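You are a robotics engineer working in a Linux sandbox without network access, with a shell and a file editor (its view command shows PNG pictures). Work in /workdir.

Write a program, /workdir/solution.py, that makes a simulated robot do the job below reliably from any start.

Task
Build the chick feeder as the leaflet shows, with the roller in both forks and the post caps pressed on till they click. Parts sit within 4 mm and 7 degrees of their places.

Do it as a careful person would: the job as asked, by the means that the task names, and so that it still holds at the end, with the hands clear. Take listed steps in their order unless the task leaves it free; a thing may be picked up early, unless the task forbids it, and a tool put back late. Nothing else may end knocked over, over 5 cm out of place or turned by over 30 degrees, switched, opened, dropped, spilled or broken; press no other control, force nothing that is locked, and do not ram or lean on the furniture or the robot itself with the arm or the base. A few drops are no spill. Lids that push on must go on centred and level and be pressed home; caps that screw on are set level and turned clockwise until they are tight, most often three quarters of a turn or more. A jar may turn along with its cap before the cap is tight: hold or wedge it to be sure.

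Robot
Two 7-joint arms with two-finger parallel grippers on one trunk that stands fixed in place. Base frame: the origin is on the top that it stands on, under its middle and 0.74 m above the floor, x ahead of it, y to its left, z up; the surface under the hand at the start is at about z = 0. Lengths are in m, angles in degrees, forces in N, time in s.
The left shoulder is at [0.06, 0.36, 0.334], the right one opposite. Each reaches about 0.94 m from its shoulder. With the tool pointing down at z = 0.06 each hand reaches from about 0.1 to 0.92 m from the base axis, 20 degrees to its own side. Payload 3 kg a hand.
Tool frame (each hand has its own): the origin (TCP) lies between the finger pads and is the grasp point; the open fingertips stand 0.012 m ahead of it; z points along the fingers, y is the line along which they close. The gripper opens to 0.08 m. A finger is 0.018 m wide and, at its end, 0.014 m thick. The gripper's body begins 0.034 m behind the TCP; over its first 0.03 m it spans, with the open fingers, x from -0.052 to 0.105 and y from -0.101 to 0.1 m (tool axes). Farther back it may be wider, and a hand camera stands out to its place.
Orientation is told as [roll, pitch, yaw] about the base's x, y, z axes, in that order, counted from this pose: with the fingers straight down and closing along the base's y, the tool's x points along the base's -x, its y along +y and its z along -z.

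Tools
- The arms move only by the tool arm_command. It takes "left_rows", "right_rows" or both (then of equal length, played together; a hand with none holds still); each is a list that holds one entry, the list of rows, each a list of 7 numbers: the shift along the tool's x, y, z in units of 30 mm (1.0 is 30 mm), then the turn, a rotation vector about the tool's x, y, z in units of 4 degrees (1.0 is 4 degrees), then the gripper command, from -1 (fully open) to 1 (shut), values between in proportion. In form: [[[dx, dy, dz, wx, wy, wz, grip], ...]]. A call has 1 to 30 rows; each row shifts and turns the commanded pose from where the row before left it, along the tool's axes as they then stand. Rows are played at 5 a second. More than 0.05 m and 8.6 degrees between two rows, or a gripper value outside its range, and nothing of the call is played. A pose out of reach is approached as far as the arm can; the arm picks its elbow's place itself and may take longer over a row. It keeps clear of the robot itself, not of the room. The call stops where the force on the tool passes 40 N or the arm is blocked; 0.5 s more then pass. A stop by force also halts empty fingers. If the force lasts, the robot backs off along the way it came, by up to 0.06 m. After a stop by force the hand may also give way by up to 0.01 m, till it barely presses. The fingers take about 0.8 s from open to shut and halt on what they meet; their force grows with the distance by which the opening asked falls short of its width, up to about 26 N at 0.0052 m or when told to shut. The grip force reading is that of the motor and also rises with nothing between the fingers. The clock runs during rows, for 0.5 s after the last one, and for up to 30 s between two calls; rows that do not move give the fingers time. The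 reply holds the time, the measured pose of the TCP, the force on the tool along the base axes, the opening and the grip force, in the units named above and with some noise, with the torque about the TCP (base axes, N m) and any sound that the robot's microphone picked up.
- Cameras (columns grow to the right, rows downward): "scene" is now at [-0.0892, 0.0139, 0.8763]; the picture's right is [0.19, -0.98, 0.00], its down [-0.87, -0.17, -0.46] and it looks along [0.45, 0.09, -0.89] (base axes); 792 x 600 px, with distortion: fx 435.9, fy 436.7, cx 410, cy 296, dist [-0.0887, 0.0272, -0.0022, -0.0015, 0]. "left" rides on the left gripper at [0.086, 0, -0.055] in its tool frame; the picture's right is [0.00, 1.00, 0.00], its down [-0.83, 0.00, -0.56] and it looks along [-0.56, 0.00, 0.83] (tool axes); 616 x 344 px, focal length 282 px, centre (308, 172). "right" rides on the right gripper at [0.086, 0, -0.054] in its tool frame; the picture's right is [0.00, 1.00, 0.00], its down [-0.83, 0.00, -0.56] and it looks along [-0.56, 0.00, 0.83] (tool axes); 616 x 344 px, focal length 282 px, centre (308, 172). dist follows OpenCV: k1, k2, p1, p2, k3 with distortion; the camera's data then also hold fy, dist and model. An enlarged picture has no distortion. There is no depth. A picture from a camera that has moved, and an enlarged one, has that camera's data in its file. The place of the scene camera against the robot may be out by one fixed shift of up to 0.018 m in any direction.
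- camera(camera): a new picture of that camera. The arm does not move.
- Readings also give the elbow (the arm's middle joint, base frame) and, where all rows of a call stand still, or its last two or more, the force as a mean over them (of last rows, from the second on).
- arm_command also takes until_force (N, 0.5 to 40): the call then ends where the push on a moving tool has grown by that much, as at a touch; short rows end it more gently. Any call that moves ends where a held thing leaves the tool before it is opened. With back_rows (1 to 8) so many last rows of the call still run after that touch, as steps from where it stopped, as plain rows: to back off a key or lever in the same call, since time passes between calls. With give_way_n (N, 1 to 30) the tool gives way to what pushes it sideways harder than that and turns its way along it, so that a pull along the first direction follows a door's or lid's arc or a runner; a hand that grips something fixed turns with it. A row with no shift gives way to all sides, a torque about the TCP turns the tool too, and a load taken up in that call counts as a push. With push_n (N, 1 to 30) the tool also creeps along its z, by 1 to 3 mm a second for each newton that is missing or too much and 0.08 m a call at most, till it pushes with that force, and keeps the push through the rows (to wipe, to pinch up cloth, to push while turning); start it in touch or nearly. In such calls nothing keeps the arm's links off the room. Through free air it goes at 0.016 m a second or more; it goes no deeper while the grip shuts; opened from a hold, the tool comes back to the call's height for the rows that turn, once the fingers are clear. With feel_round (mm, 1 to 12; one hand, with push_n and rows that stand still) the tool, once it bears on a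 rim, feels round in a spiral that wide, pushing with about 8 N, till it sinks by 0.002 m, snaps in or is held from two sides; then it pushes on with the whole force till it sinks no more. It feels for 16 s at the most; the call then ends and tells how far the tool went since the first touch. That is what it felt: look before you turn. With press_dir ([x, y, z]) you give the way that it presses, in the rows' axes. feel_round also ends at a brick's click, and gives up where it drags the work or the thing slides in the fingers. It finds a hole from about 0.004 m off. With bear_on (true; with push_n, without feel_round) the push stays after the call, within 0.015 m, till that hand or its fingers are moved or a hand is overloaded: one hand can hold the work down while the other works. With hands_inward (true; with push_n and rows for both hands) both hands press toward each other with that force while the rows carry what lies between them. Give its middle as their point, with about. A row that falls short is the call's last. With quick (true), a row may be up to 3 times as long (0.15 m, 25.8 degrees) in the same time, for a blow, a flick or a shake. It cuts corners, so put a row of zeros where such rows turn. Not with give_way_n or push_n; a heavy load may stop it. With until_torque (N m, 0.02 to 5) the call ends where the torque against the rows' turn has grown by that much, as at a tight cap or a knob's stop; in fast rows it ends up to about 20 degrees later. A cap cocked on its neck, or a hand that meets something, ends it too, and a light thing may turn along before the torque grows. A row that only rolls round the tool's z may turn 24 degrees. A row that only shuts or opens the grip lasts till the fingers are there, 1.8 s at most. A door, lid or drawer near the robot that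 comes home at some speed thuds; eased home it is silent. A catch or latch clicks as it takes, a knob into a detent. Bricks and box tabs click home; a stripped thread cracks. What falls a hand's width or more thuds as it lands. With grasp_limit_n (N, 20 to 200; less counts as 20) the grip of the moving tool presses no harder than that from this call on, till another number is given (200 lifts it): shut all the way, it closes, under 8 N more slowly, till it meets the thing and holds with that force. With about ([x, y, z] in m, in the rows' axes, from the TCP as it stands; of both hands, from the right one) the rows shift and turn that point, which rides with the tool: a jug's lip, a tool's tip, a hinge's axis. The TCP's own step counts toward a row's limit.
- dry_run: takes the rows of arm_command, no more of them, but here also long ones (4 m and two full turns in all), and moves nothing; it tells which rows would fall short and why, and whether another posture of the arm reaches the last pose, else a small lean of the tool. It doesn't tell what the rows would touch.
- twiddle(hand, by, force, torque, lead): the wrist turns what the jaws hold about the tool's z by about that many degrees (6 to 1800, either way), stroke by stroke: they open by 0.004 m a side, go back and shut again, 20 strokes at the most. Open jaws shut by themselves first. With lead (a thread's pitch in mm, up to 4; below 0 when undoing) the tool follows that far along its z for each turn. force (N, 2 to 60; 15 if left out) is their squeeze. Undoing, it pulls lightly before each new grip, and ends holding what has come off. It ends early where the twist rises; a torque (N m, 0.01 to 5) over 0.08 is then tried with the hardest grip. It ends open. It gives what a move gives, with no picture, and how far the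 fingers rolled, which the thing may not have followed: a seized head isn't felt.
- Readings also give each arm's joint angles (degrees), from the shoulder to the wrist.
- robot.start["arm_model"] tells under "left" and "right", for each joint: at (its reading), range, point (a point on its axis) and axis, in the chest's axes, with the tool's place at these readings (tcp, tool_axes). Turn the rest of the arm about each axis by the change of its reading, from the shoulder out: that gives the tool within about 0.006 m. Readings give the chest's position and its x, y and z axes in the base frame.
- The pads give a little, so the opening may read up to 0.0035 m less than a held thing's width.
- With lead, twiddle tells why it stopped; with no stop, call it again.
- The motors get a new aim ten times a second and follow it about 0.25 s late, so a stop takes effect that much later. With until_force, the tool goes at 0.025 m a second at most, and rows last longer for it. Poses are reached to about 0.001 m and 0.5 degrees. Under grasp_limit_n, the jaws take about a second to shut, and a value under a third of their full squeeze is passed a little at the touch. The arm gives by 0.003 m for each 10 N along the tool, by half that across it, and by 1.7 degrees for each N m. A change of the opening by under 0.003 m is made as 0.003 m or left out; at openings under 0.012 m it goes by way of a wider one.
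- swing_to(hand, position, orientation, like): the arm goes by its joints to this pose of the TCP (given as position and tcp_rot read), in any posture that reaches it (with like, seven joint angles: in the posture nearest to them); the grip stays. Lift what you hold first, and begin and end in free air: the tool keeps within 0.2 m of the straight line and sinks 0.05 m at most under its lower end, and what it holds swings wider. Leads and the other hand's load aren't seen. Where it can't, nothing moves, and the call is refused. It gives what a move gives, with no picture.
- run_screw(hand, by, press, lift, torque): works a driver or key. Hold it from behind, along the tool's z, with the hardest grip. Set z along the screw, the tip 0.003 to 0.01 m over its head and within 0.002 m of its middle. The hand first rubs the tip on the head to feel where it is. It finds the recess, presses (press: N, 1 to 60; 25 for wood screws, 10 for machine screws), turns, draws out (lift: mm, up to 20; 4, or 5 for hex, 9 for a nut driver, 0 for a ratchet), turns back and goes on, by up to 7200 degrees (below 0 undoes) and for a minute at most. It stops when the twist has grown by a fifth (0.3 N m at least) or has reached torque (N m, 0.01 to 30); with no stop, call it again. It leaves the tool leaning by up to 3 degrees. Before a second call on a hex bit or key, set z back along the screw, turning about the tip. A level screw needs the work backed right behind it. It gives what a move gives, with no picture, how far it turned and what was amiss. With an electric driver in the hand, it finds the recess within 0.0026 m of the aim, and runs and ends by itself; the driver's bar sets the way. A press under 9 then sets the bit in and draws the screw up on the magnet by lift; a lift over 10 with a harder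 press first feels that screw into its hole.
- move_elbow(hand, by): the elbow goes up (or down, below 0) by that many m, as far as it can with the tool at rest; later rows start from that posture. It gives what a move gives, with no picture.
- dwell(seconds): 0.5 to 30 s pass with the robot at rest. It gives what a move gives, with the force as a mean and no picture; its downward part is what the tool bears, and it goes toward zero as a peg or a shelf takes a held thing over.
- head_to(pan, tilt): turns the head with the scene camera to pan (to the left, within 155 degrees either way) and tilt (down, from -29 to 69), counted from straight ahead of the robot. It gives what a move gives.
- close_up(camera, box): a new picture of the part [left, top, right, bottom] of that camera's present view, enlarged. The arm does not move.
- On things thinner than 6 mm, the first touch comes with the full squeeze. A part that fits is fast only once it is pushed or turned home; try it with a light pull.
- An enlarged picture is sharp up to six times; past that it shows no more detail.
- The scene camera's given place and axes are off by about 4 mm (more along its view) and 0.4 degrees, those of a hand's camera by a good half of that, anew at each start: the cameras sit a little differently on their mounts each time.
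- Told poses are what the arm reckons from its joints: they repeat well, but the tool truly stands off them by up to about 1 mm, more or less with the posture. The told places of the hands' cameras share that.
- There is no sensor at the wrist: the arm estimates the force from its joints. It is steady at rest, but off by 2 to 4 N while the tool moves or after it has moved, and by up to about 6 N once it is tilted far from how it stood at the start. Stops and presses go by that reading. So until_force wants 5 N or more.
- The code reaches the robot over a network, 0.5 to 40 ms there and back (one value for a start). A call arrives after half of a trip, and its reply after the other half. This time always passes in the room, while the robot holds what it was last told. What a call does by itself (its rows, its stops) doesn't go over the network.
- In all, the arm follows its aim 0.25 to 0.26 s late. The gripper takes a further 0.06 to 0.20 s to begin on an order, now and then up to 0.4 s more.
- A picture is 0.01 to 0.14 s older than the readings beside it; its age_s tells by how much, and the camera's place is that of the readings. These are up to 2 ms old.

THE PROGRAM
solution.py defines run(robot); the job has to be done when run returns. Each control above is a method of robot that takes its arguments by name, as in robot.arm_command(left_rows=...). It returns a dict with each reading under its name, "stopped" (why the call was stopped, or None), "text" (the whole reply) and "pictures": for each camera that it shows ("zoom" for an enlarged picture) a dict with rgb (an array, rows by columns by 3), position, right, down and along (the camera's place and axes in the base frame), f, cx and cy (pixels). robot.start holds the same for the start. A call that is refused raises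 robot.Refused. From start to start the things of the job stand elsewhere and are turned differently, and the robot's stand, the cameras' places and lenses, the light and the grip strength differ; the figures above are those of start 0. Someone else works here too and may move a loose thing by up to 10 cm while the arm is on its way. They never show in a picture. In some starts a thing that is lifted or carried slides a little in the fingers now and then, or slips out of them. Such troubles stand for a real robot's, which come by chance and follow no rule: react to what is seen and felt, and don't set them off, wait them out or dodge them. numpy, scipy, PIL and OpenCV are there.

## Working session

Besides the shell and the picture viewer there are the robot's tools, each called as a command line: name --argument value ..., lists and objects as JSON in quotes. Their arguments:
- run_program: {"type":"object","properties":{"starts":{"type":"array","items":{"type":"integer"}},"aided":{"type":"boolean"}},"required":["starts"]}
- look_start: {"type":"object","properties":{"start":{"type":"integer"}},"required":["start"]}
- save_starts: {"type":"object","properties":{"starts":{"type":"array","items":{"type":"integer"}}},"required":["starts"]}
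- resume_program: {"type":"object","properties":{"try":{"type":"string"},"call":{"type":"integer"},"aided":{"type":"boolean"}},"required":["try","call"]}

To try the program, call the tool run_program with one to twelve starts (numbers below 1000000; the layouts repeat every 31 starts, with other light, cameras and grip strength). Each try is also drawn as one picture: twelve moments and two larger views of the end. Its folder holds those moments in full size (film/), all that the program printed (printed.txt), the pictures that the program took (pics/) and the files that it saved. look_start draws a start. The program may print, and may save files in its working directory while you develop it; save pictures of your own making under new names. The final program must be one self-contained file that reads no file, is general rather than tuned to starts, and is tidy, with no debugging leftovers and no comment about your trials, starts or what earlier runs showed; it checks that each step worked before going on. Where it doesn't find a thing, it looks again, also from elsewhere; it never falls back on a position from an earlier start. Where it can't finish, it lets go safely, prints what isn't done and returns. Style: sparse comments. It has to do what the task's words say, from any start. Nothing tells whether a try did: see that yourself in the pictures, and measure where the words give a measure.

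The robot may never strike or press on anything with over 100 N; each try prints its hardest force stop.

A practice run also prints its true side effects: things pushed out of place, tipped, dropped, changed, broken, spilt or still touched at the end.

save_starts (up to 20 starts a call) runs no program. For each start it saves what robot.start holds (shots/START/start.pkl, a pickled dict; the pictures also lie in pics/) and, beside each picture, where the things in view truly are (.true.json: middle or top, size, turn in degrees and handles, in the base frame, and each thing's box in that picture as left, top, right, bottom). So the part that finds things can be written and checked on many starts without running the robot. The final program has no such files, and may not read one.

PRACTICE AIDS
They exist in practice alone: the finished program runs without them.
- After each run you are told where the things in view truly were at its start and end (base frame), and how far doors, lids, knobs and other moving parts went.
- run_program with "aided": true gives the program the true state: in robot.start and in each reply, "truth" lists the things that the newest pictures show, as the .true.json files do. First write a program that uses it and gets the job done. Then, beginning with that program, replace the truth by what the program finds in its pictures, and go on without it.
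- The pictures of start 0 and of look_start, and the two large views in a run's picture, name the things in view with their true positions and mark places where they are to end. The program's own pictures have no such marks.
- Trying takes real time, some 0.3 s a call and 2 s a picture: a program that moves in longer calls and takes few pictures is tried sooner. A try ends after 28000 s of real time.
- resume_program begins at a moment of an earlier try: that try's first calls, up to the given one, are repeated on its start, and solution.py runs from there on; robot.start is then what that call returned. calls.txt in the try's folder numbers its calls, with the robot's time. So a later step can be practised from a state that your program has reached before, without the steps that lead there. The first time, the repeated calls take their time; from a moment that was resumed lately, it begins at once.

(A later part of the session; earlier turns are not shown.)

```bash
cd /workdir && cat src/h_job.py
```

```text
# ---------------------------------------------------------------- the job

class Moved(Trouble):
    """The part is no longer where it was seen."""


class Blocked(Trouble):
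    """The hand cannot get there."""


class Step:
    """A part's place on the base in mm, and how far above that place it starts to go in."""

    def __init__(self, shape, x, z, entry):
        self.shape, self.place, self.entry = shape, shift(x * MM, 0, z * MM), entry * MM
        self.part = None


def leaflet_steps():
    return ([Step(TROUGH, 0, -7, 7)] + [Step(DIVIDER, x, -4, 37) for x in DIVIDER_AT]
            + [Step(HOOP, x, -22, 22) for x in HOOP_AT] + [Step(POST, x, -24, 24) for x in POST_AT]
            + [Step(ROLLER, 0, 98, 36)] + [Step(CAP, x, 113, 8) for x in POST_AT])


def nearest_twin(shape, T, like):
    return min((T @ twin for twin in shape.twins), key=lambda option: apart(option, like)[1])


class Job:
    def __init__(self, robot):
        self.rig, self.steps = Rig(robot), leaflet_steps()
        self.room = self.planner = self.lost = None

    # ---- getting about

    def swing(self, hand, q, T=None):
        """One swing, or two where the tool's way bows too far."""
        tools = hand.arm.place(np.linspace(hand.q, q, 9))[0]
        path = tools[:, :3, 3]
        bow = np.linalg.norm(path - np.linspace(path[0], path[-1], 9), axis=1).max()
        if bow > 0.15 or path[:, 2].min() < min(path[0, 2], path[-1, 2]) - 0.035:
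            self.rig.swing(hand, tools[4], (hand.q + q) / 2)
        self.rig.swing(hand, tools[-1] if T is None else T, q)

    def travel(self, hand, T, q):
        """Swings to the pose T in the posture q."""
        refused = []
        while len(refused) < 5:
            route = next(self.planner.routes(hand, q, refused), None)
            if route is None:
                break
            try:
                for via in route:
                    self.swing(hand, via, T if via is route[-1] else None)
                return
            except Refusal:
                refused.append(np.array([hand.q, via]))
        raise Blocked(f"there is no clear way for the {hand.name} arm")

    def park(self, *hands):
        for hand in hands:
            if apart(hand.T, hand.park[0])[0] > 0.02:
                self.travel(hand, *hand.park)

    def peek(self, hands, points, distance, headings, slant=34, come_back=False):
        """A picture of the points from a hand's camera, or None where no hand gets there."""
        for hand, T, q in itertools.islice(self.planner.vantages(hands, points, distance, headings, slant), 3):
            start = hand.aim, hand.q
            try:
                self.travel(hand, T, q)
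            except Blocked:
                continue
            view = self.rig.look(hand.name)
            if come_back:
                self.travel(hand, *start)
            return view
        return None

    # ---- finding things

    def survey(self):
        rig = self.rig
        for hand in rig.hands:
            rig.glide(hand, raised(hand.T, max(0.0, 0.45 - hand.T[2, 3])), step=0.04)
            rig.swing(hand, *hand.park)
        for pan, tilt in ((0, 62), (12, 58), (-12, 58)):
            rig.robot.head_to(pan=pan, tilt=tilt)
            view = rig.overview()
            self.room = Room(rig.trunk, *table_top(view))
            bases = find(BASE, view, self.room.on_table)
            if bases:
                break
        else:
            raise Trouble("the base was not found")
        self.planner, self.room.base = Planner(rig, self.room), bases[0].T
        view.balance = rig.balance["scene"] = colour_balance(view, self.room.base)
        for fit in find(LEAFLET, view, self.room.on_table):
            self.room.fixed += [(LEAFLET, fit.T), (STAND, fit.T @ spin(y=-29))]
        self.spot(view)
        self.calibrate(view, bases[0])
        self.search()
        self.anchor(view)
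        self.room.fixed += fixtures(view, self.room.things(), self.room.on_table)

    def calibrate(self, overview, fit):
        """Both hands look at the bare base from several sides, which tells how each camera sits."""
        rig, room = self.rig, self.room
        rig.mounts.add(overview, fit)
        for hand in rig.hands:
            seen = 0
            for distance, heading in ((0.26, 90), (0.2, 0), (0.2, 180), (0.3, 270)):
                points = carry(room.base, grid((-60, 60), (-40, 40), 3))
                view = self.peek([hand], points, distance, [heading + heading_of(room.base) % 180 - 90])
                if view is None:
                    continue
                doubt = spread(3, 0.5) if seen else spread((10, 10, 8), (0.5, 0.5, 1))
                fit = Fit(BASE, room.base if seen or hand is rig.hands[0] else rig.mounts.base, doubt, [view],
                          [t for t in room.things() if t[0] not in (BASE, JIG)], tries=300)
                if fit.support > 0.55:
                    rig.mounts.add(view, fit)
                    rig.balance.setdefault(hand.name, colour_balance(view, fit.T))
                    seen += 1
                    self.settle(rig.mounts.base)
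            if not seen:
                raise Trouble(f"the {hand.name} camera did not see the base")
            self.park(hand)

    def settle(self, base):
        """Moves all that the head has seen along with the base, to where the hands see it."""
        room = self.room
        change = shift(*(base - room.base)[:2, 3]) @ pose(room.base[:3, 3]) @ spin(
            z=heading_of(base) - heading_of(room.base)) @ pose(-room.base[:3, 3])
        room.base, room.fixed = base, [(shape, change @ T) for shape, T in room.fixed]
        for part in room.parts:
            part.T = change @ part.T

    def missing(self, shape):
        return sum(step.shape is shape for step in self.steps) - sum(p.shape is shape for p in self.room.parts)

    def spot(self, view, allowed=None):
        """Takes note of the missing parts that the picture shows."""
        room = self.room
        view.blockers += [(shape, T) for shape, T in room.fixed if shape is LEAFLET]
        for shape in GRASPS:
            if self.missing(shape):
                for fit in find(shape, view, allowed or room.on_table, room.things(), self.missing(shape)):
                    room.parts.append(Part(shape, fit.T, fit.rest))
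                    rack = pose((*fit.T[:2, 3], 0)) @ spin(z=heading_of(fit.T))
                    if shape in RACKS and all(apart(rack, T)[0] > 0.02 for _, T in room.fixed):
                        room.fixed.append((RACKS[shape], rack))

    def search(self):
        """Looks for missing parts with the hands' cameras, first where the head cannot see."""
        room = self.room
        spots = grid(np.arange(40, 800, 45), np.arange(-900, 900, 45), 10)
        spots = spots[room.on_table(spots) & (Solids(room.bounds + room.fixed).distance(spots) > 0.01)]
        worth = np.where(Solids(self.rig.head.blockers + room.things()).hide(self.rig.head.eye, spots), 1.0, 0.02)
        worth *= np.where(spots[:, 0] < 0.55, 1.0, 0.1)
        if self.lost is not None:
            worth += 5 * (np.linalg.norm(spots - self.lost, axis=1) < 0.15)
        for _ in range(24):
            if not any(self.missing(shape) for shape in GRASPS):
                return
            close = cdist(spots, spots) < 0.12
            best = (close @ worth + 0.1 * worth).argmax()
            view = self.peek(self.rig.hands, spots[best] + grid(0, 0, (0, 10, 20)), 0.3, np.random.default_rng(best).permutation(12) * 30)
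            worth[close[best]] *= 0.5
            if view is not None:
                self.spot(view)
                pixels, depth = view.project(spots)
                hidden = Solids(view.blockers + room.things()).hide(view.eye, spots)
                worth[view.shows(pixels, 25) & (depth < 0.42) & ~hidden] *= 0.02

    def review(self):
        """Looks over the table again, forgets the parts that have gone from their places and finds them anew."""
        room = self.room
        self.park(*self.rig.hands)
        view = self.rig.overview()
        self.anchor(view)
        for part in [p for shape in GRASPS for p in room.loose(shape)]:
            around = Solids(view.blockers + room.things(part))
            hidden = around.hide(view.eye, carry(part.T, LOOKS[part.shape].core)).mean()
            if hidden < 0.3 and tinge(part.shape, part.T, view, view.marks(LOOKS[part.shape].tint)) < 0.4:
                self.forget(part)
        self.spot(view)
        self.search()

    def anchor(self, view, held=()):
        """Corrects a picture's pose so that it shows the base where it is known to be."""
        room = self.room
        others = [t for t in room.things() if t[0] not in (BASE, JIG)] + list(held)
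        view.T = room.base @ inverse(Fit(BASE, room.base, spread(1.0, 0.1), [view], others, tries=30).T) @ view.T

    def forget(self, part):
        self.room.parts.remove(part)
        self.lost = part.middle

    def sight(self, hand, part, views, doubt):
        """Adds a picture from the hand to the views and measures the loose part again."""
        shape, view = part.shape, self.rig.look(hand.name)
        views.append(view)
        if shape is ROLLER:
            views = [self.rig.close_up(carry(part.T, shape.corners))] + views
        part.settle()
        fit = Fit(shape, part.T, resting_doubt(shape, part.T, doubt), views, self.room.things(part))
        there = fit.supports[-1] > 0.52 - 0.25 * tinge(shape, fit.T, view, view.marks(LOOKS[shape].tint))
        if not there or (shape is ROLLER and fit.lengthwise < 0.25):
            self.forget(part)
            raise Moved(f"the {shape.name} has been moved")
        part.T = fit.T
        return fit

    # ---- picking up

    def pick(self, plan):
        rig, planner, (_, part, hand, grasp, _) = self.rig, self.planner, plan
        self.park(rig.other(hand))
        part.failed.append((hand, grasp))
        found = planner.approach(hand, part.T @ grasp.T, grasp.opening, self.room.solids(), rig.other(hand).body(), give=2 * MM)
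        if found is None:
            raise Trouble(f"the {part.shape.name} cannot be reached")
        _, way, q = found

        def over(height):
            return raised(part.T @ grasp.T, height, way)

        rig.jaws(hand, grasp.opening)
        self.travel(hand, over(HOVER), q)
        hand.way_out, views = hand.aim, []
        self.sight(hand, part, views, 3.0)
        for side in (-0.06, 0.06) * (grasp.width < 0.01):  # thin parts are seen edge on from straight above
            T = hand.aim @ shift(y=side)
            if planner.hand_gap(T, hand.width, self.room.solids()) > 0.01 and hand.arm.follow(hand.q, T) is not None:
                rig.go(hand, T)
                self.sight(hand, part, views, 2.0)
                rig.go(hand, over(HOVER - 0.02))
                break
        if planner.hand_gap(over(0), grasp.opening, self.room.solids()) < -1.5 * MM:
            raise Moved(f"the {part.shape.name} lies otherwise than it seemed")
        rig.go(hand, over(0.035))
        self.sight(hand, part, views, 1.5)
        rig.trim(hand, over(0.035))
        if rig.glide(hand, raised(hand.aim, -0.035, way), step=0.004, until_force=7):
            raise Trouble(f"the fingers met something beside the {part.shape.name}")
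        self.sight(hand, part, views, 1.0)
        rig.trim(hand, over(0))
        rig.jaws(hand, 0)
        if not -3.5 * MM < hand.width - grasp.width < 2.5 * MM:
            raise Trouble(f"the {part.shape.name} was not gripped well")
        hand.part, hand.held_width, part.held = part, hand.width, True
        hand.hold = inverse(hand.T) @ part.T @ grasp.T @ inverse(grasp.shut)
        lift = 0.008 if part.shape in (TROUGH, CAP) else 0.03
        if rig.glide(hand, raised(hand.aim, lift), step=0.006):
            raise Trouble(f"the {part.shape.name} does not come up")
        rig.go(hand, raised(hand.aim, HOVER - lift, way))
        hand.way_out = None

    # ---- putting in

    def taker(self, step):
        """The step already done whose part takes this step's part, unless the base does."""
        takers = [s for s in self.steps if s.part and s.shape is {DIVIDER: TROUGH, CAP: POST}.get(step.shape)]
        return min(takers, key=lambda s: apart(s.place, step.place)[0], default=None)

    def seat(self, step, like=None):
        """Where the step's part belongs; of poses that look the same, the one most like the given one."""
        T, taker = self.room.base @ step.place, self.taker(step)
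        if taker:
            T = nearest_twin(taker.shape, taker.part.T, self.room.base) @ inverse(taker.place) @ step.place
        return T if like is None else nearest_twin(step.shape, T, like)

    def watch(self, hand, step):
        """A picture of the held part from the side, by the other hand, if that gets there."""
        T, side = hand.T @ hand.hold, heading_of(hand.T) + 90
        points = carry(T, step.shape.middle + step.shape.half * grid((-1, 1), (-1, 1), (-1, 0)) * 1100)
        view = self.peek([self.rig.other(hand)], points, 0.25, [side, side + 180], slant=55, come_back=True)
        return [view] if view else []

    def measure(self, hand, step, watched=False):
        """Looks at the held part and at its place from the hand, the head and perhaps the other hand."""
        rig, room, shape = self.rig, self.room, step.shape
        views = self.watch(hand, step) if watched else []
        T = hand.T @ hand.hold
        views[:0] = rig.look(hand.name), rig.close_up(np.vstack([carry(T, shape.corners), carry(room.base, BASE.corners)]))
        others = [t for t in room.things() if t[0] not in (BASE, JIG)] + [(shape, T)]
        was = room.base
        room.base = Fit(BASE, was, spread((0.7, 0.7, 0.2), (0.05, 0.05, 0.15)), views[:1], others, tries=30).T
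        for view in views[1:]:
            self.anchor(view, [(shape, T)])
        for part in (part for part in room.parts if part.built):
            part.T = room.base @ inverse(was) @ part.T
        taker = self.taker(step)
        if taker:
            cov = spread((0.6, 0.6, 0.3), (0.05, 0.05, 0.3) if taker.shape is TROUGH else (0.3, 0.3, 0.7))
            taker.part.T = Fit(taker.shape, self.seat(taker), cov, views, room.things(taker.part) + [(shape, T)], tries=30).T
        arm, fits = lever(T[:3, 3] - hand.T[:3, 3]), []
        for doubt in (0.5, 2, 6):
            slip = 0.3 if shape is HOOP and len(views) < 3 else doubt  # its own hand sees a hoop edge on
            cov = spread((slip, 0.3, slip), (2 + doubt if shape is HOOP else 0.3, slip, 0.4), hand.T)
            fits.append(Fit(shape, T, arm @ cov @ arm.T, views, room.things(), tries=int(30 + 40 * doubt)))
        fit = next(fit for fit in fits if fit.support > max(f.support for f in fits) - 0.03)
        if fit.support < 0.35:
            raise Trouble(f"the {shape.name} cannot be made out in the fingers")
        hand.hold = inverse(hand.T) @ fit.T
        fit.all = fits
        return fit

    def mouth(self, hand, step):
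        """The pose in which the held part starts to go in."""
        return raised(self.seat(step, hand.T @ hand.hold), step.entry)

    def bring(self, hand, T):
        """Moves the held part to the pose T, finely."""
        target = T @ inverse(hand.hold)
        distance, angle = apart(hand.T, target)
        if (distance < 3 * MM and angle < 2) or not self.rig.glide(hand, target, step=0.005, until_force=8):
            self.rig.trim(hand, target, hand.hold[:3, 3])

    def height(self, hand, step):
        return (hand.T @ hand.hold)[2, 3] - self.seat(step)[2, 3]

    def lower(self, hand, step, to, force=6):
        """Lowers the held part to that height above its place. Tells whether it touched on the way."""
        down = self.height(hand, step) - to
        return bool(self.rig.glide(hand, raised(hand.aim, -down), step=0.0012, until_force=force))

    def hook(self, hand, step, side):
        """From a touch on the rim: dips one corner of a square part, draws it against its mate, sets the part straight."""
        mouth = raised(self.mouth(hand, step), self.height(hand, step) - step.entry)
        outward = np.array([np.sign(mouth[:3, 0] @ (mouth - self.room.base)[:3, 3]), side, 0])
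        corner = 13 * MM * outward * (1 if step.shape is POST else -1)

        def tilted(aside, depth, angle):
            lean = pose(corner + (aside * outward - depth * UP) * MM, turn(unit(np.cross(UP, corner)) * angle * DEG))
            return mouth @ lean @ shift(*-corner) @ inverse(hand.hold)

        self.rig.glide(hand, raised(hand.aim, 4 * MM))
        self.rig.glide(hand, tilted(-2, -3, 14), step=0.01)
        self.rig.trim(hand, tilted(-2, -3, 14), hand.hold[:3, 3])
        for stage in ((-2, 3.3, 14), (2, 3.3, 14), (2.3, 3.6, 7), (2.3, 4.2, 0), (0, 4.6, 0)):
            if self.rig.glide(hand, tilted(*stage), step=0.004, until_force=8):
                return

    def enter(self, hand, step, attempt):
        """Gets the held part a little way in. Tells whether it went."""
        def blocked():
            return self.height(hand, step) > step.entry - 3.3 * MM

        probe = (0, 0, 0, 1.3, -1.3, 0, 2.6, -2.6)[attempt] * MM * (step.shape is HOOP)
        self.bring(hand, raised(self.mouth(hand, step), 3 * MM) @ shift(y=probe))
        self.lower(hand, step, step.entry - 6 * MM)
        if blocked() and step.shape in (TROUGH, DIVIDER):
            self.rig.feel(hand, push_n=10, feel_round=3)
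        elif blocked() and step.shape in (POST, CAP):
            self.hook(hand, step, (-1) ** attempt)
        return not blocked()

    def insert(self, hand, step):
        rig = self.rig
        for attempt in range(8):
            self.measure(hand, step)
            self.bring(hand, raised(self.mouth(hand, step), 4 * MM))
            self.measure(hand, step, watched=attempt in (2, 5) or (attempt > 0 and step.shape is HOOP))
            rig.heard = ""
            if self.enter(hand, step, attempt):
                self.lower(hand, step, -3 * MM, force=10)
                if step.shape is CAP and self.height(hand, step) < 3.5 * MM:
                    rig.glide(hand, raised(hand.aim, -12 * MM), step=0.001, until_force=24)
                self.measure(hand, step)
                distance, angle = apart(hand.T @ hand.hold, self.seat(step, hand.T @ hand.hold))
                if (distance < (7 if step.shape is HOOP else 3.5) * MM and angle < 4.5) or (step.shape is CAP and rig.clicked()):
                    return
            rig.glide(hand, raised(hand.aim, step.entry + 6 * MM - self.height(hand, step)), step=0.005)
        raise Trouble(f"the {step.shape.name} does not go in")

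    def press(self, hand, step):
        """Presses a cap home with the shut fingertips."""
        rig = self.rig
        top = shift(*carry(self.seat(step), (0, 0, 18 * MM)) + UP * 12 * MM) @ spin(z=heading_of(hand.T) + 180) @ POINTING_DOWN
        rig.jaws(hand, 0)
        for force in (28, 36):
            rig.go(hand, raised(top, 0.01))
            rig.glide(hand, raised(top, -0.014), step=0.001, until_force=force)
            if rig.clicked():
                break
        rig.go(hand, raised(top, 0.06))

    def let_go(self, hand):
        part, hand.part = hand.part, None
        part.T, part.held, part.rest = hand.T @ hand.hold, False, None
        hand.way_out = raised(hand.aim, 0.06, hand.way)
        self.rig.jaws(hand, hand.held_width + 14 * MM)
        self.rig.go(hand, hand.way_out, step=0.015)
        hand.way_out = None
        return part

    def carry_to(self, hand, seats, height):
        """Takes the held part to that height over the first of the seats that it can be brought to."""
        solids, other = self.room.solids(), self.rig.other(hand).body()
        for give, seat in itertools.product((0.0, 3 * MM), seats):
            T = seat @ inverse(hand.hold)
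            found = self.planner.approach(hand, T, hand.width + 12 * MM, solids, other, height, give)
            if found:
                _, hand.way, q = found
                self.travel(hand, raised(T, height, hand.way), q)
                return seat
        raise Blocked(f"the {hand.part.shape.name} cannot be brought to its place")

    def set_down(self, hand, spots):
        spot = self.carry_to(hand, spots, 0.04)
        above = hand.aim
        self.rig.glide(hand, raised(spot @ inverse(hand.hold), -4 * MM), step=0.002, until_force=6)
        if (hand.T @ hand.hold)[2, 3] > spot[2, 3] + 8 * MM:
            self.rig.go(hand, above)
            raise Blocked(f"the {hand.part.shape.name} met something on its way down")
        part = self.let_go(hand)
        part.failed, part.rest = [], LOOKS[part.shape].rests[0]

    # ---- the steps

    def seats(self, step):
        return [self.seat(step) @ twin for twin in step.shape.twins if twin[2, 2] > 0]

    def fetch(self, part, step, to_come=()):
        """Moves a part that is hard to get at to the open table. Tells whether there was a way."""
        spots = self.planner.free_spots(part, self.seats(step), step.entry + 0.04, to_come)
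        plan = self.planner.plan(part, spots, 0.04, fine=False)
        if plan:
            self.pick(plan)
            self.set_down(plan.hand, [plan.seat] + spots)
        return bool(plan)

    def look_ahead(self):
        """Moves the roller and the caps aside in good time where the growing feeder would shut them in."""
        for shape in (ROLLER, CAP):
            index = [step.shape for step in self.steps].index(shape)
            step, to_come = self.steps[index], [(s.shape, self.seat(s)) for s in self.steps[:index]]
            for part in self.room.loose(shape):
                if not part.handy and not self.steps[index - 1].part:
                    plan = self.planner.plan_ahead(part, self.seats(step), step.entry + 0.04, to_come)
                    part.handy = bool(plan and plan.cost < 6) or self.fetch(part, step, to_come)

    def choose(self, step):
        """A plan for the step, if need be after moving a part to where it is easier to take."""
        for _ in range(3):
            parts = sorted(self.room.loose(step.shape), key=lambda p: np.linalg.norm(p.middle - self.seat(step)[:3, 3]))
            plans = (self.planner.plan(part, self.seats(step), step.entry + 0.04) for part in parts)
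            plans = list(itertools.islice(filter(None, plans), 2))
            if plans:
                return min(plans, key=lambda plan: plan.cost)
            if not any(self.fetch(part, step) for part in parts):
                break
        raise Trouble(f"no {step.shape.name} was found that can be taken")

    def build(self, step):
        self.look_ahead()
        plan = self.choose(step)
        hand = plan.hand
        self.pick(plan)
        self.carry_to(hand, [plan.seat] + self.seats(step), step.entry + 0.04)
        self.insert(hand, step)
        part = self.let_go(hand)
        if step.shape is CAP and not self.rig.clicked():
            self.press(hand, step)
        seat = self.seat(step, part.T)
        fit = Fit(step.shape, seat, spread(1.5, 2.0 if step.shape is HOOP else 0.7), [self.rig.look(hand.name)],
                  self.room.things(part))
        part.T, (distance, angle) = fit.T, apart(fit.T, seat)
        step.check = fit
        if fit.support < 0.3 or distance > 4.5 * MM or angle > 6:
            raise Trouble(f"the {step.shape.name} did not stay in its place")
        part.built, step.part = True, part

    def put_away(self, hand):
        """Puts what the hand holds back where it was, or else on the open table."""
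        part = hand.part
        step = next(s for s in self.steps if s.shape is part.shape and not s.part)
        try:
            self.set_down(hand, [part.T])
        except Blocked:
            self.set_down(hand, self.planner.free_spots(part, self.seats(step), step.entry + 0.04))

    def recover(self):
        """Frees both hands and finds out anew what lies where."""
        for hand in self.rig.hands:
            if hand.part and not hand.empty():
                hand.way_out = None
                self.put_away(hand)
            if hand.part:
                hand.part.T = hand.T @ hand.hold
                self.forget(hand.part)
                hand.part = None
            if hand.way_out is not None:
                self.rig.jaws(hand, max(hand.width + 12 * MM, OPEN * (1 - hand.grip) / 2))
                self.rig.glide(hand, hand.way_out, step=0.01)
                hand.way_out = None
        self.review()

    def work(self):
        self.survey()
        for step in self.steps:
            for attempt in range(8):
                if step.part:
                    break
                try:
                    if attempt:
                        self.recover()
                    self.build(step)
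                except Trouble as trouble:
                    last = trouble
            if not step.part:
                raise last
        self.park(*self.rig.hands)


def run(robot):
    Job(robot).work()
```

```bash
cd /workdir && cat dev/dbg.py && cat dev/s.sh dev/l.sh dev/res.sh dev/x7.py dev/x6.py dev/ed.py dev/off.py; cat dev/lg.py
```

```text
import pickle,time,traceback
LOG=[]; TXT=open('log.txt','w'); STATE={}
def say(*a): print(*a,file=TXT,flush=True)
def f3(v,k=1000,n=1): return '['+' '.join('%.*f'%(n,x*k) for x in v)+']'
def fT(T): return f3(T[:3,3])+f3(Rotation.from_matrix(T[:3,:3]).as_euler('xyz',degrees=True),1)
def fd(A,B): d=offset(A,B); return f3(d[:3],1000,2)+f3(d[3:],1/DEG,2)
class Spy:
    def __init__(s,robot): s.r=robot; s.start=robot.start; s.Refused=robot.Refused; s.n=0; s.t=0
    def __getattr__(s,name):
        f=getattr(s.r,name)
        def call(**kw):
            s.n+=1
            try: r=f(**kw)
            except s.r.Refused as e: say('  #%d REFUSED'%s.n,name,kw if name!='arm_command' else '',e); raise
            s.t=r.get('time_s',s.t); job=STATE['job']
            if name in('camera','close_up'):
                p=list(r['pictures'].values())[0]; q=dict(p); q['jpg']=cv2.imencode('.png',q.pop('rgb'),[cv2.IMWRITE_PNG_COMPRESSION,1])[1]
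                hs={h.name:h for h in job.rig.hands}
                if kw['camera'] in hs: q['position']=carry(hs[kw['camera']].T,hs[kw['camera']].lens)
                LOG.append(dict(q,cam=kw['camera'],tag=STATE.get('tag',''),truth=r.get('truth'),call=s.n,mend=dict(job.rig.mounts.mend),balance=dict(job.rig.balance),
                    hands={h.name:(h.T.copy(),h.width,h.q,h.part and h.part.shape.name,h.hold) for h in job.rig.hands},
                    base=job.room and job.room.base,parts=job.room and [(p.shape.name,p.T,p.built,p.held) for p in job.room.parts]))
                STATE['truth']=r.get('truth')
            elif name in('arm_command','swing_to'):
                h=kw.get('hand') or ('left' if 'left_rows' in kw else 'right'); opt={k:v for k,v in kw.items() if not k.endswith('rows') and k not in('hand','position','orientation','like','press_dir')}
                ex=[l for l in r['text'].split('\n') if not l.startswith(('left_','right_','chest','head','time_s','stopped','right joints','left joints','truth'))]
                if name=='swing_to':
                    d=np.abs(np.array(r[h+'_joint angles'])-kw['like']).max()
                    if d>8: ex.append('posture off %.0f: %s vs %s'%(d,r[h+'_joint angles'],np.round(kw['like'])))
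                if r['stopped'] or opt or ex: say('  #%d t=%.0f %s %s'%(s.n,s.t,name[:5],h[0]),opt,f3(r[h+'_position']),'F',r[h+'_wrist_force'],'w',r[h+'_gripper_width'],(r['stopped'] or '')[:100],str(ex)[:260] if ex else '')
            return r
        return call
def wrap(cls,name,before=None,after=None):
    f=getattr(cls,name)
    def g(self,*a,**k):
        if before: before(self,*a,**k)
        r=f(self,*a,**k)
        if after: after(self,r,*a,**k)
        return r
    setattr(cls,name,g)
def tag(t): STATE['tag']=t
def true_of(shape,T):
    names={'trough':'feed trough','hoop':'wire hoop','divider':'trough divider','post':'forked post','roller':'guard roller','cap':'post cap','base':'feeder base'}
    c=carry(T,(0,0,.048) if shape is HOOP else shape.middle); xs=[x for x in STATE.get('truth') or [] if x['name']==names[shape.name]]
    if not xs: return ''
    x=min(xs,key=lambda x:np.linalg.norm(x['centre']-c)); return 'err%s tilt %s'%(f3(c-x['centre']),x['tilt'])
def plan_text(pl):
    g=pl.grasp; return '%s %s cost %.1f tool %s part %s'%(pl.part.shape.name,pl.hand.name,pl.cost,fT(g.T@POINTING_DOWN),fT(pl.part.T))
wrap(Job,'pick',lambda j,pl:(tag('pick '+pl.part.shape.name),say('#%d t=%.0f PICK'%(j.rig.robot.n,j.rig.robot.t),plan_text(pl))),lambda j,r,pl:say('  held',f3([pl.hand.width]),'hold vs nominal',fd(inverse(pl.grasp.shut),pl.hand.hold)))
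wrap(Job,'sight',lambda j,h,p,*a,**k:STATE.update(was=p.T),lambda j,r,h,p,*a,**k:say('  sight pic',len(LOG)-1,'%.2f %.2f'%(r.supports[-1],r.lengthwise),fd(STATE['was'],p.T),true_of(p.shape,p.T)))
def after_measure(j,fit,h,step,*a,**k):
    T=h.T@h.hold; say('  measure pic',len(LOG)-len(fit.supports),'sup',f3(fit.supports,1,2),f3([f.support for f in fit.all],100,0),'dhold',fd(h.T@STATE['was'],T),'vs seat',fd(j.seat(step,T),T),'dbase',f3(offset(STATE['b'],j.room.base)[:3],1000,2),true_of(step.shape,T))
wrap(Job,'measure',lambda j,h,step,*a,**k:(tag('measure '+step.shape.name),STATE.update(was=h.hold,b=j.room.base)),after_measure)
wrap(Job,'lower',None,lambda j,r,h,step,*a,**k:say('  lower ->%.1f (entry %.0f)'%(j.height(h,step)*1000,step.entry*1000),r))
wrap(Job,'build',None,lambda j,r,step:step.part and say('  BUILT',step.shape.name,'%.2f'%step.check.support,fd(j.seat(step,step.part.T),step.part.T),true_of(step.shape,step.part.T)))
wrap(Job,'survey',None,lambda j,r:say('SURVEY t=%.0f base'%j.rig.robot.t,fT(j.room.base),[p.shape.name[0] for p in j.room.parts],{c:fT(m) for c,m in j.rig.mounts.mend.items()},[s[0][0] for s in j.rig.mounts.sightings]))
ALL={s.name:s for s in (BASE,TROUGH,DIVIDER,HOOP,POST,ROLLER,CAP,LEAFLET,STAND)}; ALL.update({'rack '+k.name:v for k,v in RACKS.items()}); NAME={v:k for k,v in ALL.items()}
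def save_state(j):
    r=j.room; st=dict(low=r.low,high=r.high,base=r.base,fixed=[(NAME.get(s,s.boxes),T) for s,T in r.fixed],parts=[dict(vars(p),shape=p.shape.name,failed=[]) for p in r.parts],
        steps=[r.parts.index(s.part) if s.part else None for s in j.steps],mounts=vars(j.rig.mounts),balance=j.rig.balance,n=j.rig.robot.n,t=j.rig.robot.t,lens=[h.lens for h in j.rig.hands],hands=[(h.aim,h.grip) for h in j.rig.hands])
    pickle.dump(st,open('state_%d.pkl'%j.rig.robot.n,'wb'))
def load_state(j,st):
    rig=j.rig; j.room=r=Room(rig.trunk,st['low'],st['high']); j.planner=Planner(rig,r); r.base=st['base']; r.fixed=[(ALL[n] if isinstance(n,str) else Shape('fixture',n),T) for n,T in st['fixed']]
    for d in st['parts']:
        p=Part(ALL[d['shape']],d['T'],None); p.rest=None if d['built'] else LOOKS[p.shape].rests[0]; vars(p).update(d,shape=p.shape); r.parts.append(p)
    for s,i in zip(j.steps,st['steps']): s.part=None if i is None else r.parts[i]
    vars(rig.mounts).update(st['mounts']); rig.balance=st['balance']; rig.robot.n=st['n']
    for h,(a,g) in zip(rig.hands,st['hands']): h.aim,h.grip=a,g
    for h,l in zip(rig.hands,st['lens']): h.lens=l
    rig.head=rig.look('scene')
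wrap(Job,'build',lambda j,step:save_state(j))
wrap(Job,'watch',None,lambda j,r,h,step:say('  watch',len(r),'t=%.0f'%j.rig.robot.t))
wrap(Job,'enter',None,lambda j,r,h,step,a:say('  enter',a,r,'%.1f'%((j.height(h,step)-step.entry)*1000)))
wrap(Job,'fetch',lambda j,p,*a:say('FETCH',p.shape.name,fT(p.T)),lambda j,r,p,*a:say('  fetched',r,fT(p.T)))
wrap(Job,'review',lambda j:tag('review'),lambda j,r:say('  REVIEWED t=%.0f pic %d'%(j.rig.robot.t,len(LOG)),[(p.shape.name,f3(p.T[:3,3],n=0)) for p in j.room.parts if not p.built and p.shape is not HOOP],'missing',[s.name for s in GRASPS if j.missing(s)]))
_init=Trouble.__init__
def _ti(self,*a): _init(self,*a); say('  !!',type(self).__name__,*a)
Trouble.__init__=_ti
_Jinit=Job.__init__
def _ji(self,robot): STATE['job']=self; _Jinit(self,robot)
Job.__init__=_ji
_run=run
def run(robot):
    spy=Spy(robot); t=time.time()
    if 'RESUMES' in globals():
        spy.start=dict(robot.start,**robot.dwell(seconds=0.5)); spy.start['pictures']={n:dict(position=(0,0,0)) for n in HANDS}
        STATE['resume']=R=min(RESUMES,key=lambda R:abs(R['t']-spy.start['time_s'])/300+sum(np.linalg.norm(a[:3,3]-spy.start[n+'_position']) for n,(a,g) in zip(HANDS,R['hands']))*10); R['n']+=1
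    try: _run(spy)
    except Exception: say(traceback.format_exc()); print(traceback.format_exc()[-70:])
    finally:
        pickle.dump(LOG,open('log.pkl','wb')); say('END t=%.0f calls %d real %.0f cpu %.0f'%(spy.t,spy.n,time.time()-t,time.process_time()))
#!/bin/sh
# s.sh RUNPREFIX : short summary of each log of that call
for d in /workdir/runs/$1*/; do echo "== $(basename $d) built $(grep -c BUILT $d/log.txt) snaps $(grep -c snap $d/log.txt) $(tail -1 $d/log.txt)"; grep -E "!!|REFUSED|FETCH|fetched|Error|enter [1-9]|enter . False|thud|missing \['" $d/log.txt | sed 's/^ *//' | cut -c1-${W:-110} | uniq -c | sed 's/^ *1 / /' | head -${N:-10}; done
#!/bin/sh
# l.sh [from-pattern] : newest log
f=$(ls -d /workdir/runs/*/ | tail -1)log.txt
if [ -n "$1" ]; then sed -n "/$1/,\$p" $f; else cat $f; fi | sed 's/stopped in row \([0-9]*\) ([a-z]* hand): /R\1 /; s/the force on the tool changed by as much as was asked.*commanded */TOUCH/; s/arm_c //' | cut -c1-${W:-230}
#!/bin/sh
# res.sh "RUN:CALL RUN:CALL ..." [extras] : logging build that goes on from runs/RUN/state_CALL.pkl (picked by the robot's time)
cd /workdir
python3 - $1 > /tmp/blob.py <<'P'
import sys,base64,pickle,re
sts=[]
for a in sys.argv[1:]:
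    run,call=a.split(':'); st=pickle.load(open(f'runs/{run}/state_{call}.pkl','rb'))
    st['t']=float(re.search(r'#%s t=(\d+)'%call,open(f'runs/{run}/log.txt').read()).group(1)) if 't' not in st else st['t']; sts.append(st)
print("\nimport base64\nRESUMES=pickle.loads(base64.b64decode(%r))\nJob.survey=lambda j: load_state(j,STATE['resume'])"%base64.b64encode(pickle.dumps(sts)))
P
shift; dev/build.sh dev/dbg.py /tmp/blob.py "$@"

_build=Job.build
def _b1(self,step):
    _build(self,step)
    if step.part: raise SystemError('one step done')
Job.build=_b1

def _work(self):
    self.survey(); rig=self.rig
    step=next(s for s in self.steps if not s.part)
    self.park(*rig.hands)
    def insert(hand,step):
        rng=np.random.default_rng(1)
        for k in range(12):
            self.measure(hand, step); self.bring(hand, raised(self.mouth(hand, step), 4 * MM)); self.measure(hand, step)
            err=rng.uniform(-1.6,1.6,2)*MM; hold=hand.hold; hand.hold=hold@shift(*err)
            say('TRY',k,f3(err)); ok=self.enter(hand,step,k%2); hand.hold=hold
            if ok: self.lower(hand,step,step.entry-(7 if step.shape is CAP else 15)*MM,force=6)
            self.measure(hand,step)
            rig.glide(hand, raised(hand.aim, step.entry + 6 * MM - self.height(hand, step)), step=0.005)
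        Job.insert(self,hand,step)
    self.insert=insert; self.build(step)
Job.work=_work
def edit(p,pairs):
    p='/workdir/'+p; s=open(p).read()
    for a,b in pairs:
        assert s.count(a)==1,(p,s.count(a),a)
        s=s.replace(a,b)
    open(p,'w').write(s)
def between(p,a,b,new):
    p='/workdir/'+p; s=open(p).read(); i=s.index(a); j=s.index(b,i) if b else len(s)
    open(p,'w').write(s[:i]+new+s[j:])
from lg import *
import re
class FakeRobot:
    Refused=Exception
    def __init__(s,st): s.start=st
ALL={s.name:s for s in (BASE,TROUGH,DIVIDER,HOOP,POST,ROLLER,CAP,LEAFLET,STAND)}; ALL.update({'rack '+k.name:v for k,v in RACKS.items()})
def job_at(run,pic,L=None):
    """the job as it stood at that logged picture"""
    L=L or logof(run); e=L[pic]; d=sorted(glob.glob(f'/workdir/runs/{run}*/log.pkl'))[-1][:-7]
    calls=sorted(int(re.findall(r'state_(\d+)',f)[0]) for f in glob.glob(d+'state_*.pkl')); c=max([x for x in calls if x<=e['call']] or calls[:1])
    st=pickle.load(open(d+'state_%d.pkl'%c,'rb'))
    j=Job(FakeRobot(start(0))); rig=j.rig; j.room=r=Room(rig.trunk,st['low'],st['high']); j.planner=Planner(rig,r); r.base=e['base']; r.fixed=[(ALL[n] if isinstance(n,str) else Shape('fixture',n),T) for n,T in st['fixed']]
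    for n,T,b,h in e['parts']:
        p=Part(ALL[n],T,None); p.rest=None if b else LOOKS[p.shape].rests[0]; p.built,p.held=b,h; r.parts.append(p)
        if b: min((s for s in j.steps if s.shape is p.shape),key=lambda s:apart(r.base@s.place,T)[0]).part=p
    for h in rig.hands:
        h.T,h.width,h.q,n,h.hold=e['hands'][h.name]; h.aim=h.T
        h.part=next((p for p in r.parts if p.held and p.shape.name==n),None)
    vars(rig.mounts).update(st['mounts']); rig.balance=st['balance']
    return j
from truth import *
import sys
SH={s.name:s for s in (BASE,TROUGH,DIVIDER,HOOP,POST,ROLLER,CAP)}
_arms=None
def logof(run):
    d=sorted(glob.glob(f'/workdir/runs/{run}*/log.pkl'))[-1]; return pickle.load(open(d,'rb'))
def viewof(e):
    global _arms
    if _arms is None:
        st=start(0); chest=pose(st["chest position"], np.array(st["chest axes"]).T); _arms={n:Arm(st['arm_model'][n],chest) for n in HANDS}
    p=dict(e,rgb=cv2.imdecode(e['jpg'],1)); cam=e['cam']; B=[(MAST,np.eye(4))]+[(FOOT,shift(0.06,y)) for y in(-.36,.36)]
    for n,(T,w,q,_,_) in e['hands'].items():
        B+=hand_at(T,w,boom=cam!=n)
        if cam!=n: B+=[(KNUCKLE,shift(*b)) for b in _arms[n].place(q[None])[1][0]]
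    return View(p,cam,e['mend'][cam],B,e['balance'].get(cam,1.0))
def things_of(e):
    P=[(SH[n],T) for n,T,b,h in e['parts'] or [] if not h]+([(BASE,e['base'])] if e['base'] is not None else [])
    H=[(SH[n],T@hold) for T,w,q,n,hold in e['hands'].values() if n]
    return P,H
if __name__=='__main__':
    L=logof(sys.argv[1]); ims=[]; over=sys.argv[2][-1]=='o'
    for k in sys.argv[4:]:
        e=L[int(k)]; v=viewof(e); im=v.rgb.copy(); P,H=things_of(e)
        if over:
            for sh,T in P+H: im=draw(v,sh,T,[x for x in P+H if x[1] is not T],im,(255,255,0) if any(T is t for _,t in H) else (255,0,255))
        if im.shape[0]>400: im=cv2.resize(im,None,fx=400/im.shape[0],fy=400/im.shape[0],interpolation=cv2.INTER_AREA)
        cv2.putText(im,k+' '+e['tag'],(5,20),0,0.6,(255,255,0),1); ims.append(im)
    show(ims,int(sys.argv[2].rstrip('o')),float(sys.argv[3]))
```

```bash
cd /workdir && ls runs/ | tail -15; ls runs/027_start13; grep -n -i "roller" runs/027_start13/log.txt | head -80
```

```text
024_start7
024_start8
024_start9
025_start10
026_start5
027_start10
027_start13
027_start14
027_start3
027_start4
027_start5
027_start6
027_start7
027_start8
027_start9
calls.txt
film
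film.png
log.pkl
log.txt
pics
printed.txt
solution.py
state_117.pkl
state_151.pkl
state_184.pkl
state_218.pkl
state_248.pkl
state_280.pkl
state_314.pkl
state_346.pkl
state_36.pkl
state_380.pkl
state_416.pkl
state_449.pkl
state_480.pkl
state_508.pkl
state_543.pkl
state_575.pkl
state_609.pkl
state_83.pkl
178:#380 t=465 PICK roller left cost 0.8 tool [0.0 0.0 3.0][0.0 -0.0 180.0] part [127.2 -141.4 15.0][0.0 0.0 87.0]
185:  REVIEWED t=500 pic 140 [('roller', '[128 -140 15]'), ('cap', '[168 -582 0]'), ('cap', '[591 -521 0]')] missing []
186:#416 t=500 PICK roller left cost 0.8 tool [0.0 0.0 3.0][0.0 -0.0 180.0] part [127.5 -139.7 14.8][0.1 0.2 87.0]
193:  REVIEWED t=532 pic 153 [('roller', '[127 -140 15]'), ('cap', '[168 -582 0]'), ('cap', '[591 -521 0]')] missing []
194:#449 t=532 PICK roller left cost 0.8 tool [0.0 0.0 3.0][0.0 -0.0 180.0] part [127.4 -139.8 15.4][0.1 0.6 86.9]
201:  REVIEWED t=562 pic 166 [('roller', '[127 -140 15]'), ('cap', '[168 -582 0]'), ('cap', '[591 -521 0]')] missing []
202:#480 t=562 PICK roller left cost 0.8 tool [0.0 0.0 3.0][0.0 -0.0 180.0] part [127.5 -139.7 14.9][0.0 0.2 86.4]
210:  REVIEWED t=590 pic 179 [('roller', '[128 -141 15]'), ('cap', '[168 -582 0]'), ('cap', '[591 -521 0]')] missing []
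211:#508 t=590 PICK roller left cost 0.8 tool [0.0 0.0 3.0][0.0 -0.0 180.0] part [127.9 -140.6 14.9][0.0 0.2 86.1]
217:  !! Trouble the roller cannot be made out in the fingers
219:  REVIEWED t=622 pic 194 [('roller', '[129 -140 16]'), ('cap', '[168 -582 0]'), ('cap', '[591 -521 0]')] missing []
220:#543 t=622 PICK roller left cost 0.8 tool [0.0 0.0 3.0][0.0 -0.0 180.0] part [128.9 -140.0 15.9][-0.0 0.4 85.6]
228:  REVIEWED t=653 pic 207 [('roller', '[129 -139 15]'), ('cap', '[168 -582 0]'), ('cap', '[591 -521 0]')] missing []
229:#575 t=653 PICK roller left cost 0.7 tool [0.0 0.0 3.0][0.0 -0.0 180.0] part [129.1 -138.5 15.2][0.0 0.2 85.3]
236:  REVIEWED t=684 pic 220 [('roller', '[130 -139 15]'), ('cap', '[168 -582 0]'), ('cap', '[591 -521 0]')] missing []
237:#609 t=684 PICK roller left cost 0.7 tool [0.0 0.0 3.0][0.0 -0.0 180.0] part [130.1 -139.3 14.9][0.2 0.3 85.4]
```

```bash
cd /workdir && sed -n 178,250p runs/027_start13/log.txt | cut -c1-230; sed -n 525,545p runs/027_start13/calls.txt | cut -c1-200
```

```text
#380 t=465 PICK roller left cost 0.8 tool [0.0 0.0 3.0][0.0 -0.0 180.0] part [127.2 -141.4 15.0][0.0 0.0 87.0]
  sight pic 128 0.83 0.49 [0.14 1.42 -0.68][0.16 -0.01 -0.11] err[0.3 2.0 1.3] tilt 0
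  sight pic 130 0.92 0.61 [-0.06 0.20 0.32][0.04 0.01 0.03] err[0.3 2.2 1.6] tilt 0
  #393 t=479 arm_c l {'until_force': 7} [126.5 -139.6 18.6] F [-2.2, -0.8, 0.8] w 0.0435  
  sight pic 132 0.88 0.60 [-0.06 0.02 -0.13][-0.04 0.03 0.04] err[0.2 2.2 1.5] tilt 0
  !! Trouble the left hand fell short by 3 mm (out of reach)
  #404 t=492 arm_c l {'until_force': 6} [127.2 -139.7 17.2] F [0.1, 0.5, 1.3] w 0.0251 stopped in row 22 (left hand): the force on the tool changed by as much as was asked; the commanded  
  REVIEWED t=500 pic 140 [('roller', '[128 -140 15]'), ('cap', '[168 -582 0]'), ('cap', '[591 -521 0]')] missing []
#416 t=500 PICK roller left cost 0.8 tool [0.0 0.0 3.0][0.0 -0.0 180.0] part [127.5 -139.7 14.8][0.1 0.2 87.0]
  sight pic 141 0.88 0.63 [-0.02 0.38 0.68][0.19 -0.15 -0.23] err[0.5 2.7 2.5] tilt 0
  sight pic 143 0.90 0.59 [-0.06 -0.20 -0.03][0.06 -0.01 0.07] err[0.4 2.5 2.5] tilt 0
  #428 t=513 arm_c l {'until_force': 7} [127.9 -140.3 19.1] F [0.1, -1.5, -0.7] w 0.0441  
  sight pic 145 0.77 0.61 [0.11 0.07 -0.41][-0.16 -0.03 -0.03] err[0.5 2.5 2.0] tilt 0
  !! Trouble the left hand fell short by 3 mm (out of reach)
  #437 t=524 arm_c l {'until_force': 6} [127.5 -139.7 18.3] F [0.7, -1.6, 0.1] w 0.0251 stopped in row 22 (left hand): the force on the tool changed by as much as was asked; the commanded  
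  REVIEWED t=532 pic 153 [('roller', '[127 -140 15]'), ('cap', '[168 -582 0]'), ('cap', '[591 -521 0]')] missing []
#449 t=532 PICK roller left cost 0.8 tool [0.0 0.0 3.0][0.0 -0.0 180.0] part [127.4 -139.8 15.4][0.1 0.6 86.9]
  sight pic 154 0.85 0.60 [0.11 -0.29 -0.90][0.77 -0.11 -0.35] err[0.5 1.9 1.5] tilt 0
  sight pic 156 0.92 0.53 [0.01 -0.32 0.15][0.10 -0.01 0.04] err[0.5 1.6 1.7] tilt 0
  #458 t=543 arm_c l {'until_force': 7} [127.7 -139.6 16.7] F [0.7, 0.4, 0.7] w 0.0441  
  sight pic 158 0.84 0.52 [-0.07 0.44 -0.02][-0.05 0.05 0.03] err[0.5 2.0 1.7] tilt 0
  !! Trouble the left hand fell short by 3 mm (out of reach)
  #468 t=555 arm_c l {'until_force': 6} [127.8 -139.2 17.5] F [-0.8, -0.6, 0.6] w 0.0251 stopped in row 22 (left hand): the force on the tool changed by as much as was asked; the commanded  
  REVIEWED t=562 pic 166 [('roller', '[127 -140 15]'), ('cap', '[168 -582 0]'), ('cap', '[591 -521 0]')] missing []
#480 t=562 PICK roller left cost 0.8 tool [0.0 0.0 3.0][0.0 -0.0 180.0] part [127.5 -139.7 14.9][0.0 0.2 86.4]
  sight pic 167 0.79 0.47 [0.96 -0.76 -1.06][0.34 -0.07 -0.41] err[0.4 1.6 0.8] tilt 0
  sight pic 169 0.86 0.59 [-0.22 0.72 0.47][-0.02 0.02 0.11] err[0.2 2.3 1.3] tilt 0
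  #489 t=572 arm_c l {'until_force': 7} [128.6 -140.6 17.0] F [0.5, -0.8, -1.4] w 0.0441  
  sight pic 171 0.90 0.55 [-0.04 -0.69 0.06][0.12 -0.01 0.00] err[0.2 1.6 1.4] tilt 0
  !! Trouble the left hand fell short by 2 mm (out of reach)
  #497 t=582 arm_c l {'until_force': 6} [128.3 -140.8 17.5] F [0.7, -0.1, 1.7] w 0.0251 stopped in row 22 (left hand): the force on the tool changed by as much as was asked; the commanded  
  #500 t=587 swing l {} [477.7 26.5 338.0] F [0.3, 0.1, 2.1] w 0.0391  ['posture off 9: [40.9, -2.0, -0.4, 119.9, -7.2, 63.1, -0.6] vs [ 32.  -2.   8. 120.  -7.  63.  -1.]']
  REVIEWED t=590 pic 179 [('roller', '[128 -141 15]'), ('cap', '[168 -582 0]'), ('cap', '[591 -521 0]')] missing []
#508 t=590 PICK roller left cost 0.8 tool [0.0 0.0 3.0][0.0 -0.0 180.0] part [127.9 -140.6 14.9][0.0 0.2 86.1]
  sight pic 180 0.81 0.48 [0.40 0.65 -0.26][0.30 -0.03 -0.40] err[0.3 2.0 1.6] tilt 0
  sight pic 182 0.93 0.64 [0.02 0.30 0.10][-0.00 -0.00 -0.01] err[0.3 2.3 1.7] tilt 0
  #518 t=600 arm_c l {'until_force': 7} [128.1 -140.2 18.1] F [1.0, -1.4, -1.4] w 0.0441  
  sight pic 184 0.79 0.57 [0.10 0.08 0.02][-0.01 -0.05 -0.04] err[0.4 2.4 1.7] tilt 0
  held [25.3] hold vs nominal [-0.26 0.40 0.57][0.15 0.12 0.02]
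  !! Trouble the roller cannot be made out in the fingers
  #531 t=615 arm_c l {'until_force': 6} [128.5 -139.7 19.5] F [1.6, 0.1, 0.8] w 0.0251 stopped in row 22 (left hand): the force on the tool changed by as much as was asked; the commanded  
  REVIEWED t=622 pic 194 [('roller', '[129 -140 16]'), ('cap', '[168 -582 0]'), ('cap', '[591 -521 0]')] missing []
#543 t=622 PICK roller left cost 0.8 tool [0.0 0.0 3.0][0.0 -0.0 180.0] part [128.9 -140.0 15.9][-0.0 0.4 85.6]
  sight pic 195 0.85 0.55 [-0.02 -0.33 -1.86][0.51 0.01 -0.26] err[0.9 1.6 1.1] tilt 0
  sight pic 197 0.91 0.60 [-0.11 -0.46 0.24][0.17 -0.01 0.08] err[0.8 1.2 1.3] tilt 0
  #553 t=632 arm_c l {'until_force': 7} [129.3 -140.3 17.2] F [-0.1, -0.2, 1.7] w 0.0441  
  sight pic 199 0.86 0.63 [-0.03 0.81 0.07][-0.09 0.03 0.02] err[0.7 2.0 1.4] tilt 0
  !! Trouble the left hand fell short by 3 mm (out of reach)
  #564 t=645 arm_c l {'until_force': 6} [129.6 -139.0 18.1] F [-0.3, 3.3, -1.2] w 0.0251 stopped in row 22 (left hand): the force on the tool changed by as much as was asked; the commanded  
  #567 t=650 swing l {} [477.5 26.3 337.7] F [0.3, -2.2, -1.5] w 0.0391  ['posture off 9: [41.7, -2.0, -1.3, 120.0, -6.5, 62.8, -1.5] vs [ 33.  -2.   8. 120.  -6.  63.  -2.]']
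  REVIEWED t=653 pic 207 [('roller', '[129 -139 15]'), ('cap', '[168 -582 0]'), ('cap', '[591 -521 0]')] missing []
#575 t=653 PICK roller left cost 0.7 tool [0.0 0.0 3.0][0.0 -0.0 180.0] part [129.1 -138.5 15.2][0.0 0.2 85.3]
  sight pic 208 0.83 0.66 [0.48 -0.42 -0.78][0.30 -0.06 -0.09] err[0.6 2.1 1.4] tilt 0
  sight pic 210 0.74 0.56 [0.32 -0.20 -0.16][0.03 -0.03 -0.11] err[0.9 1.9 1.2] tilt 0
  #587 t=665 arm_c l {'until_force': 7} [129.9 -139.0 16.3] F [-1.3, -0.3, 1.2] w 0.0441  
  sight pic 212 0.87 0.55 [-0.16 0.10 0.27][0.10 0.01 0.08] err[0.8 2.0 1.5] tilt 0
  !! Trouble the left hand fell short by 3 mm (out of reach)
  #597 t=677 arm_c l {'until_force': 6} [130.2 -139.3 17.7] F [0.3, 0.7, 1.7] w 0.0251 stopped in row 22 (left hand): the force on the tool changed by as much as was asked; the commanded  
  REVIEWED t=684 pic 220 [('roller', '[130 -139 15]'), ('cap', '[168 -582 0]'), ('cap', '[591 -521 0]')] missing []
#609 t=684 PICK roller left cost 0.7 tool [0.0 0.0 3.0][0.0 -0.0 180.0] part [130.1 -139.3 14.9][0.2 0.3 85.4]
  sight pic 221 0.90 0.63 [0.03 0.52 0.24][0.27 -0.20 0.53] err[0.1 2.3 2.1] tilt 0
  sight pic 223 0.87 0.67 [0.17 -0.02 -0.15][-0.01 -0.02 -0.04] err[0.3 2.2 2.0] tilt 0
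  #618 t=694 arm_c l {'until_force': 7} [130.6 -138.7 17.6] F [0.3, -1.4, 0.2] w 0.0441  
  sight pic 225 0.78 0.69 [0.11 -0.03 -0.33][-0.12 -0.03 -0.05] err[0.4 2.2 1.7] tilt 0
  !! Trouble the left hand fell short by 2 mm (out of reach)
Traceback (most recent call last):
  File "solution.py", line 1927, in run
    try: _run(spy)
         ~~~~^^^^^
  File "solution.py", line 1837, in run
    Job(robot).work()
    ~~~~~~~~~~~~~~~^^
  File "solution.py", line 1832, in work
525 605.1 s arm_command
526 606.2 s arm_command
527 607.9 s swing_to
528 607.9 s camera
529 608.0 s close_up
530 609.9 s swing_to
531 614.7 s arm_command
532 615.8 s arm_command
533 617.1 s arm_command
534 618.1 s swing_to
535 619.8 s swing_to
536 621.5 s swing_to
537 621.5 s camera
538 621.5 s close_up
539 621.6 s close_up
540 621.7 s close_up
541 621.7 s close_up
542 621.8 s close_up
543 621.8 s close_up
544 624.0 s arm_command
545 626.4 s swing_to
```

```bash
cd /workdir/dev && python3 lg.py 027_start13 2o 0.8 184 185 186 187 && ls ../runs/027_start13/pics | sed -n 1,3p; cat ../runs/027_start13/printed.txt | tail -5
```

```text
000_left.json
000_left.png
000_right.json
)
<run_path>.Trouble: the left hand fell short by 2 mm (out of reach)
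```

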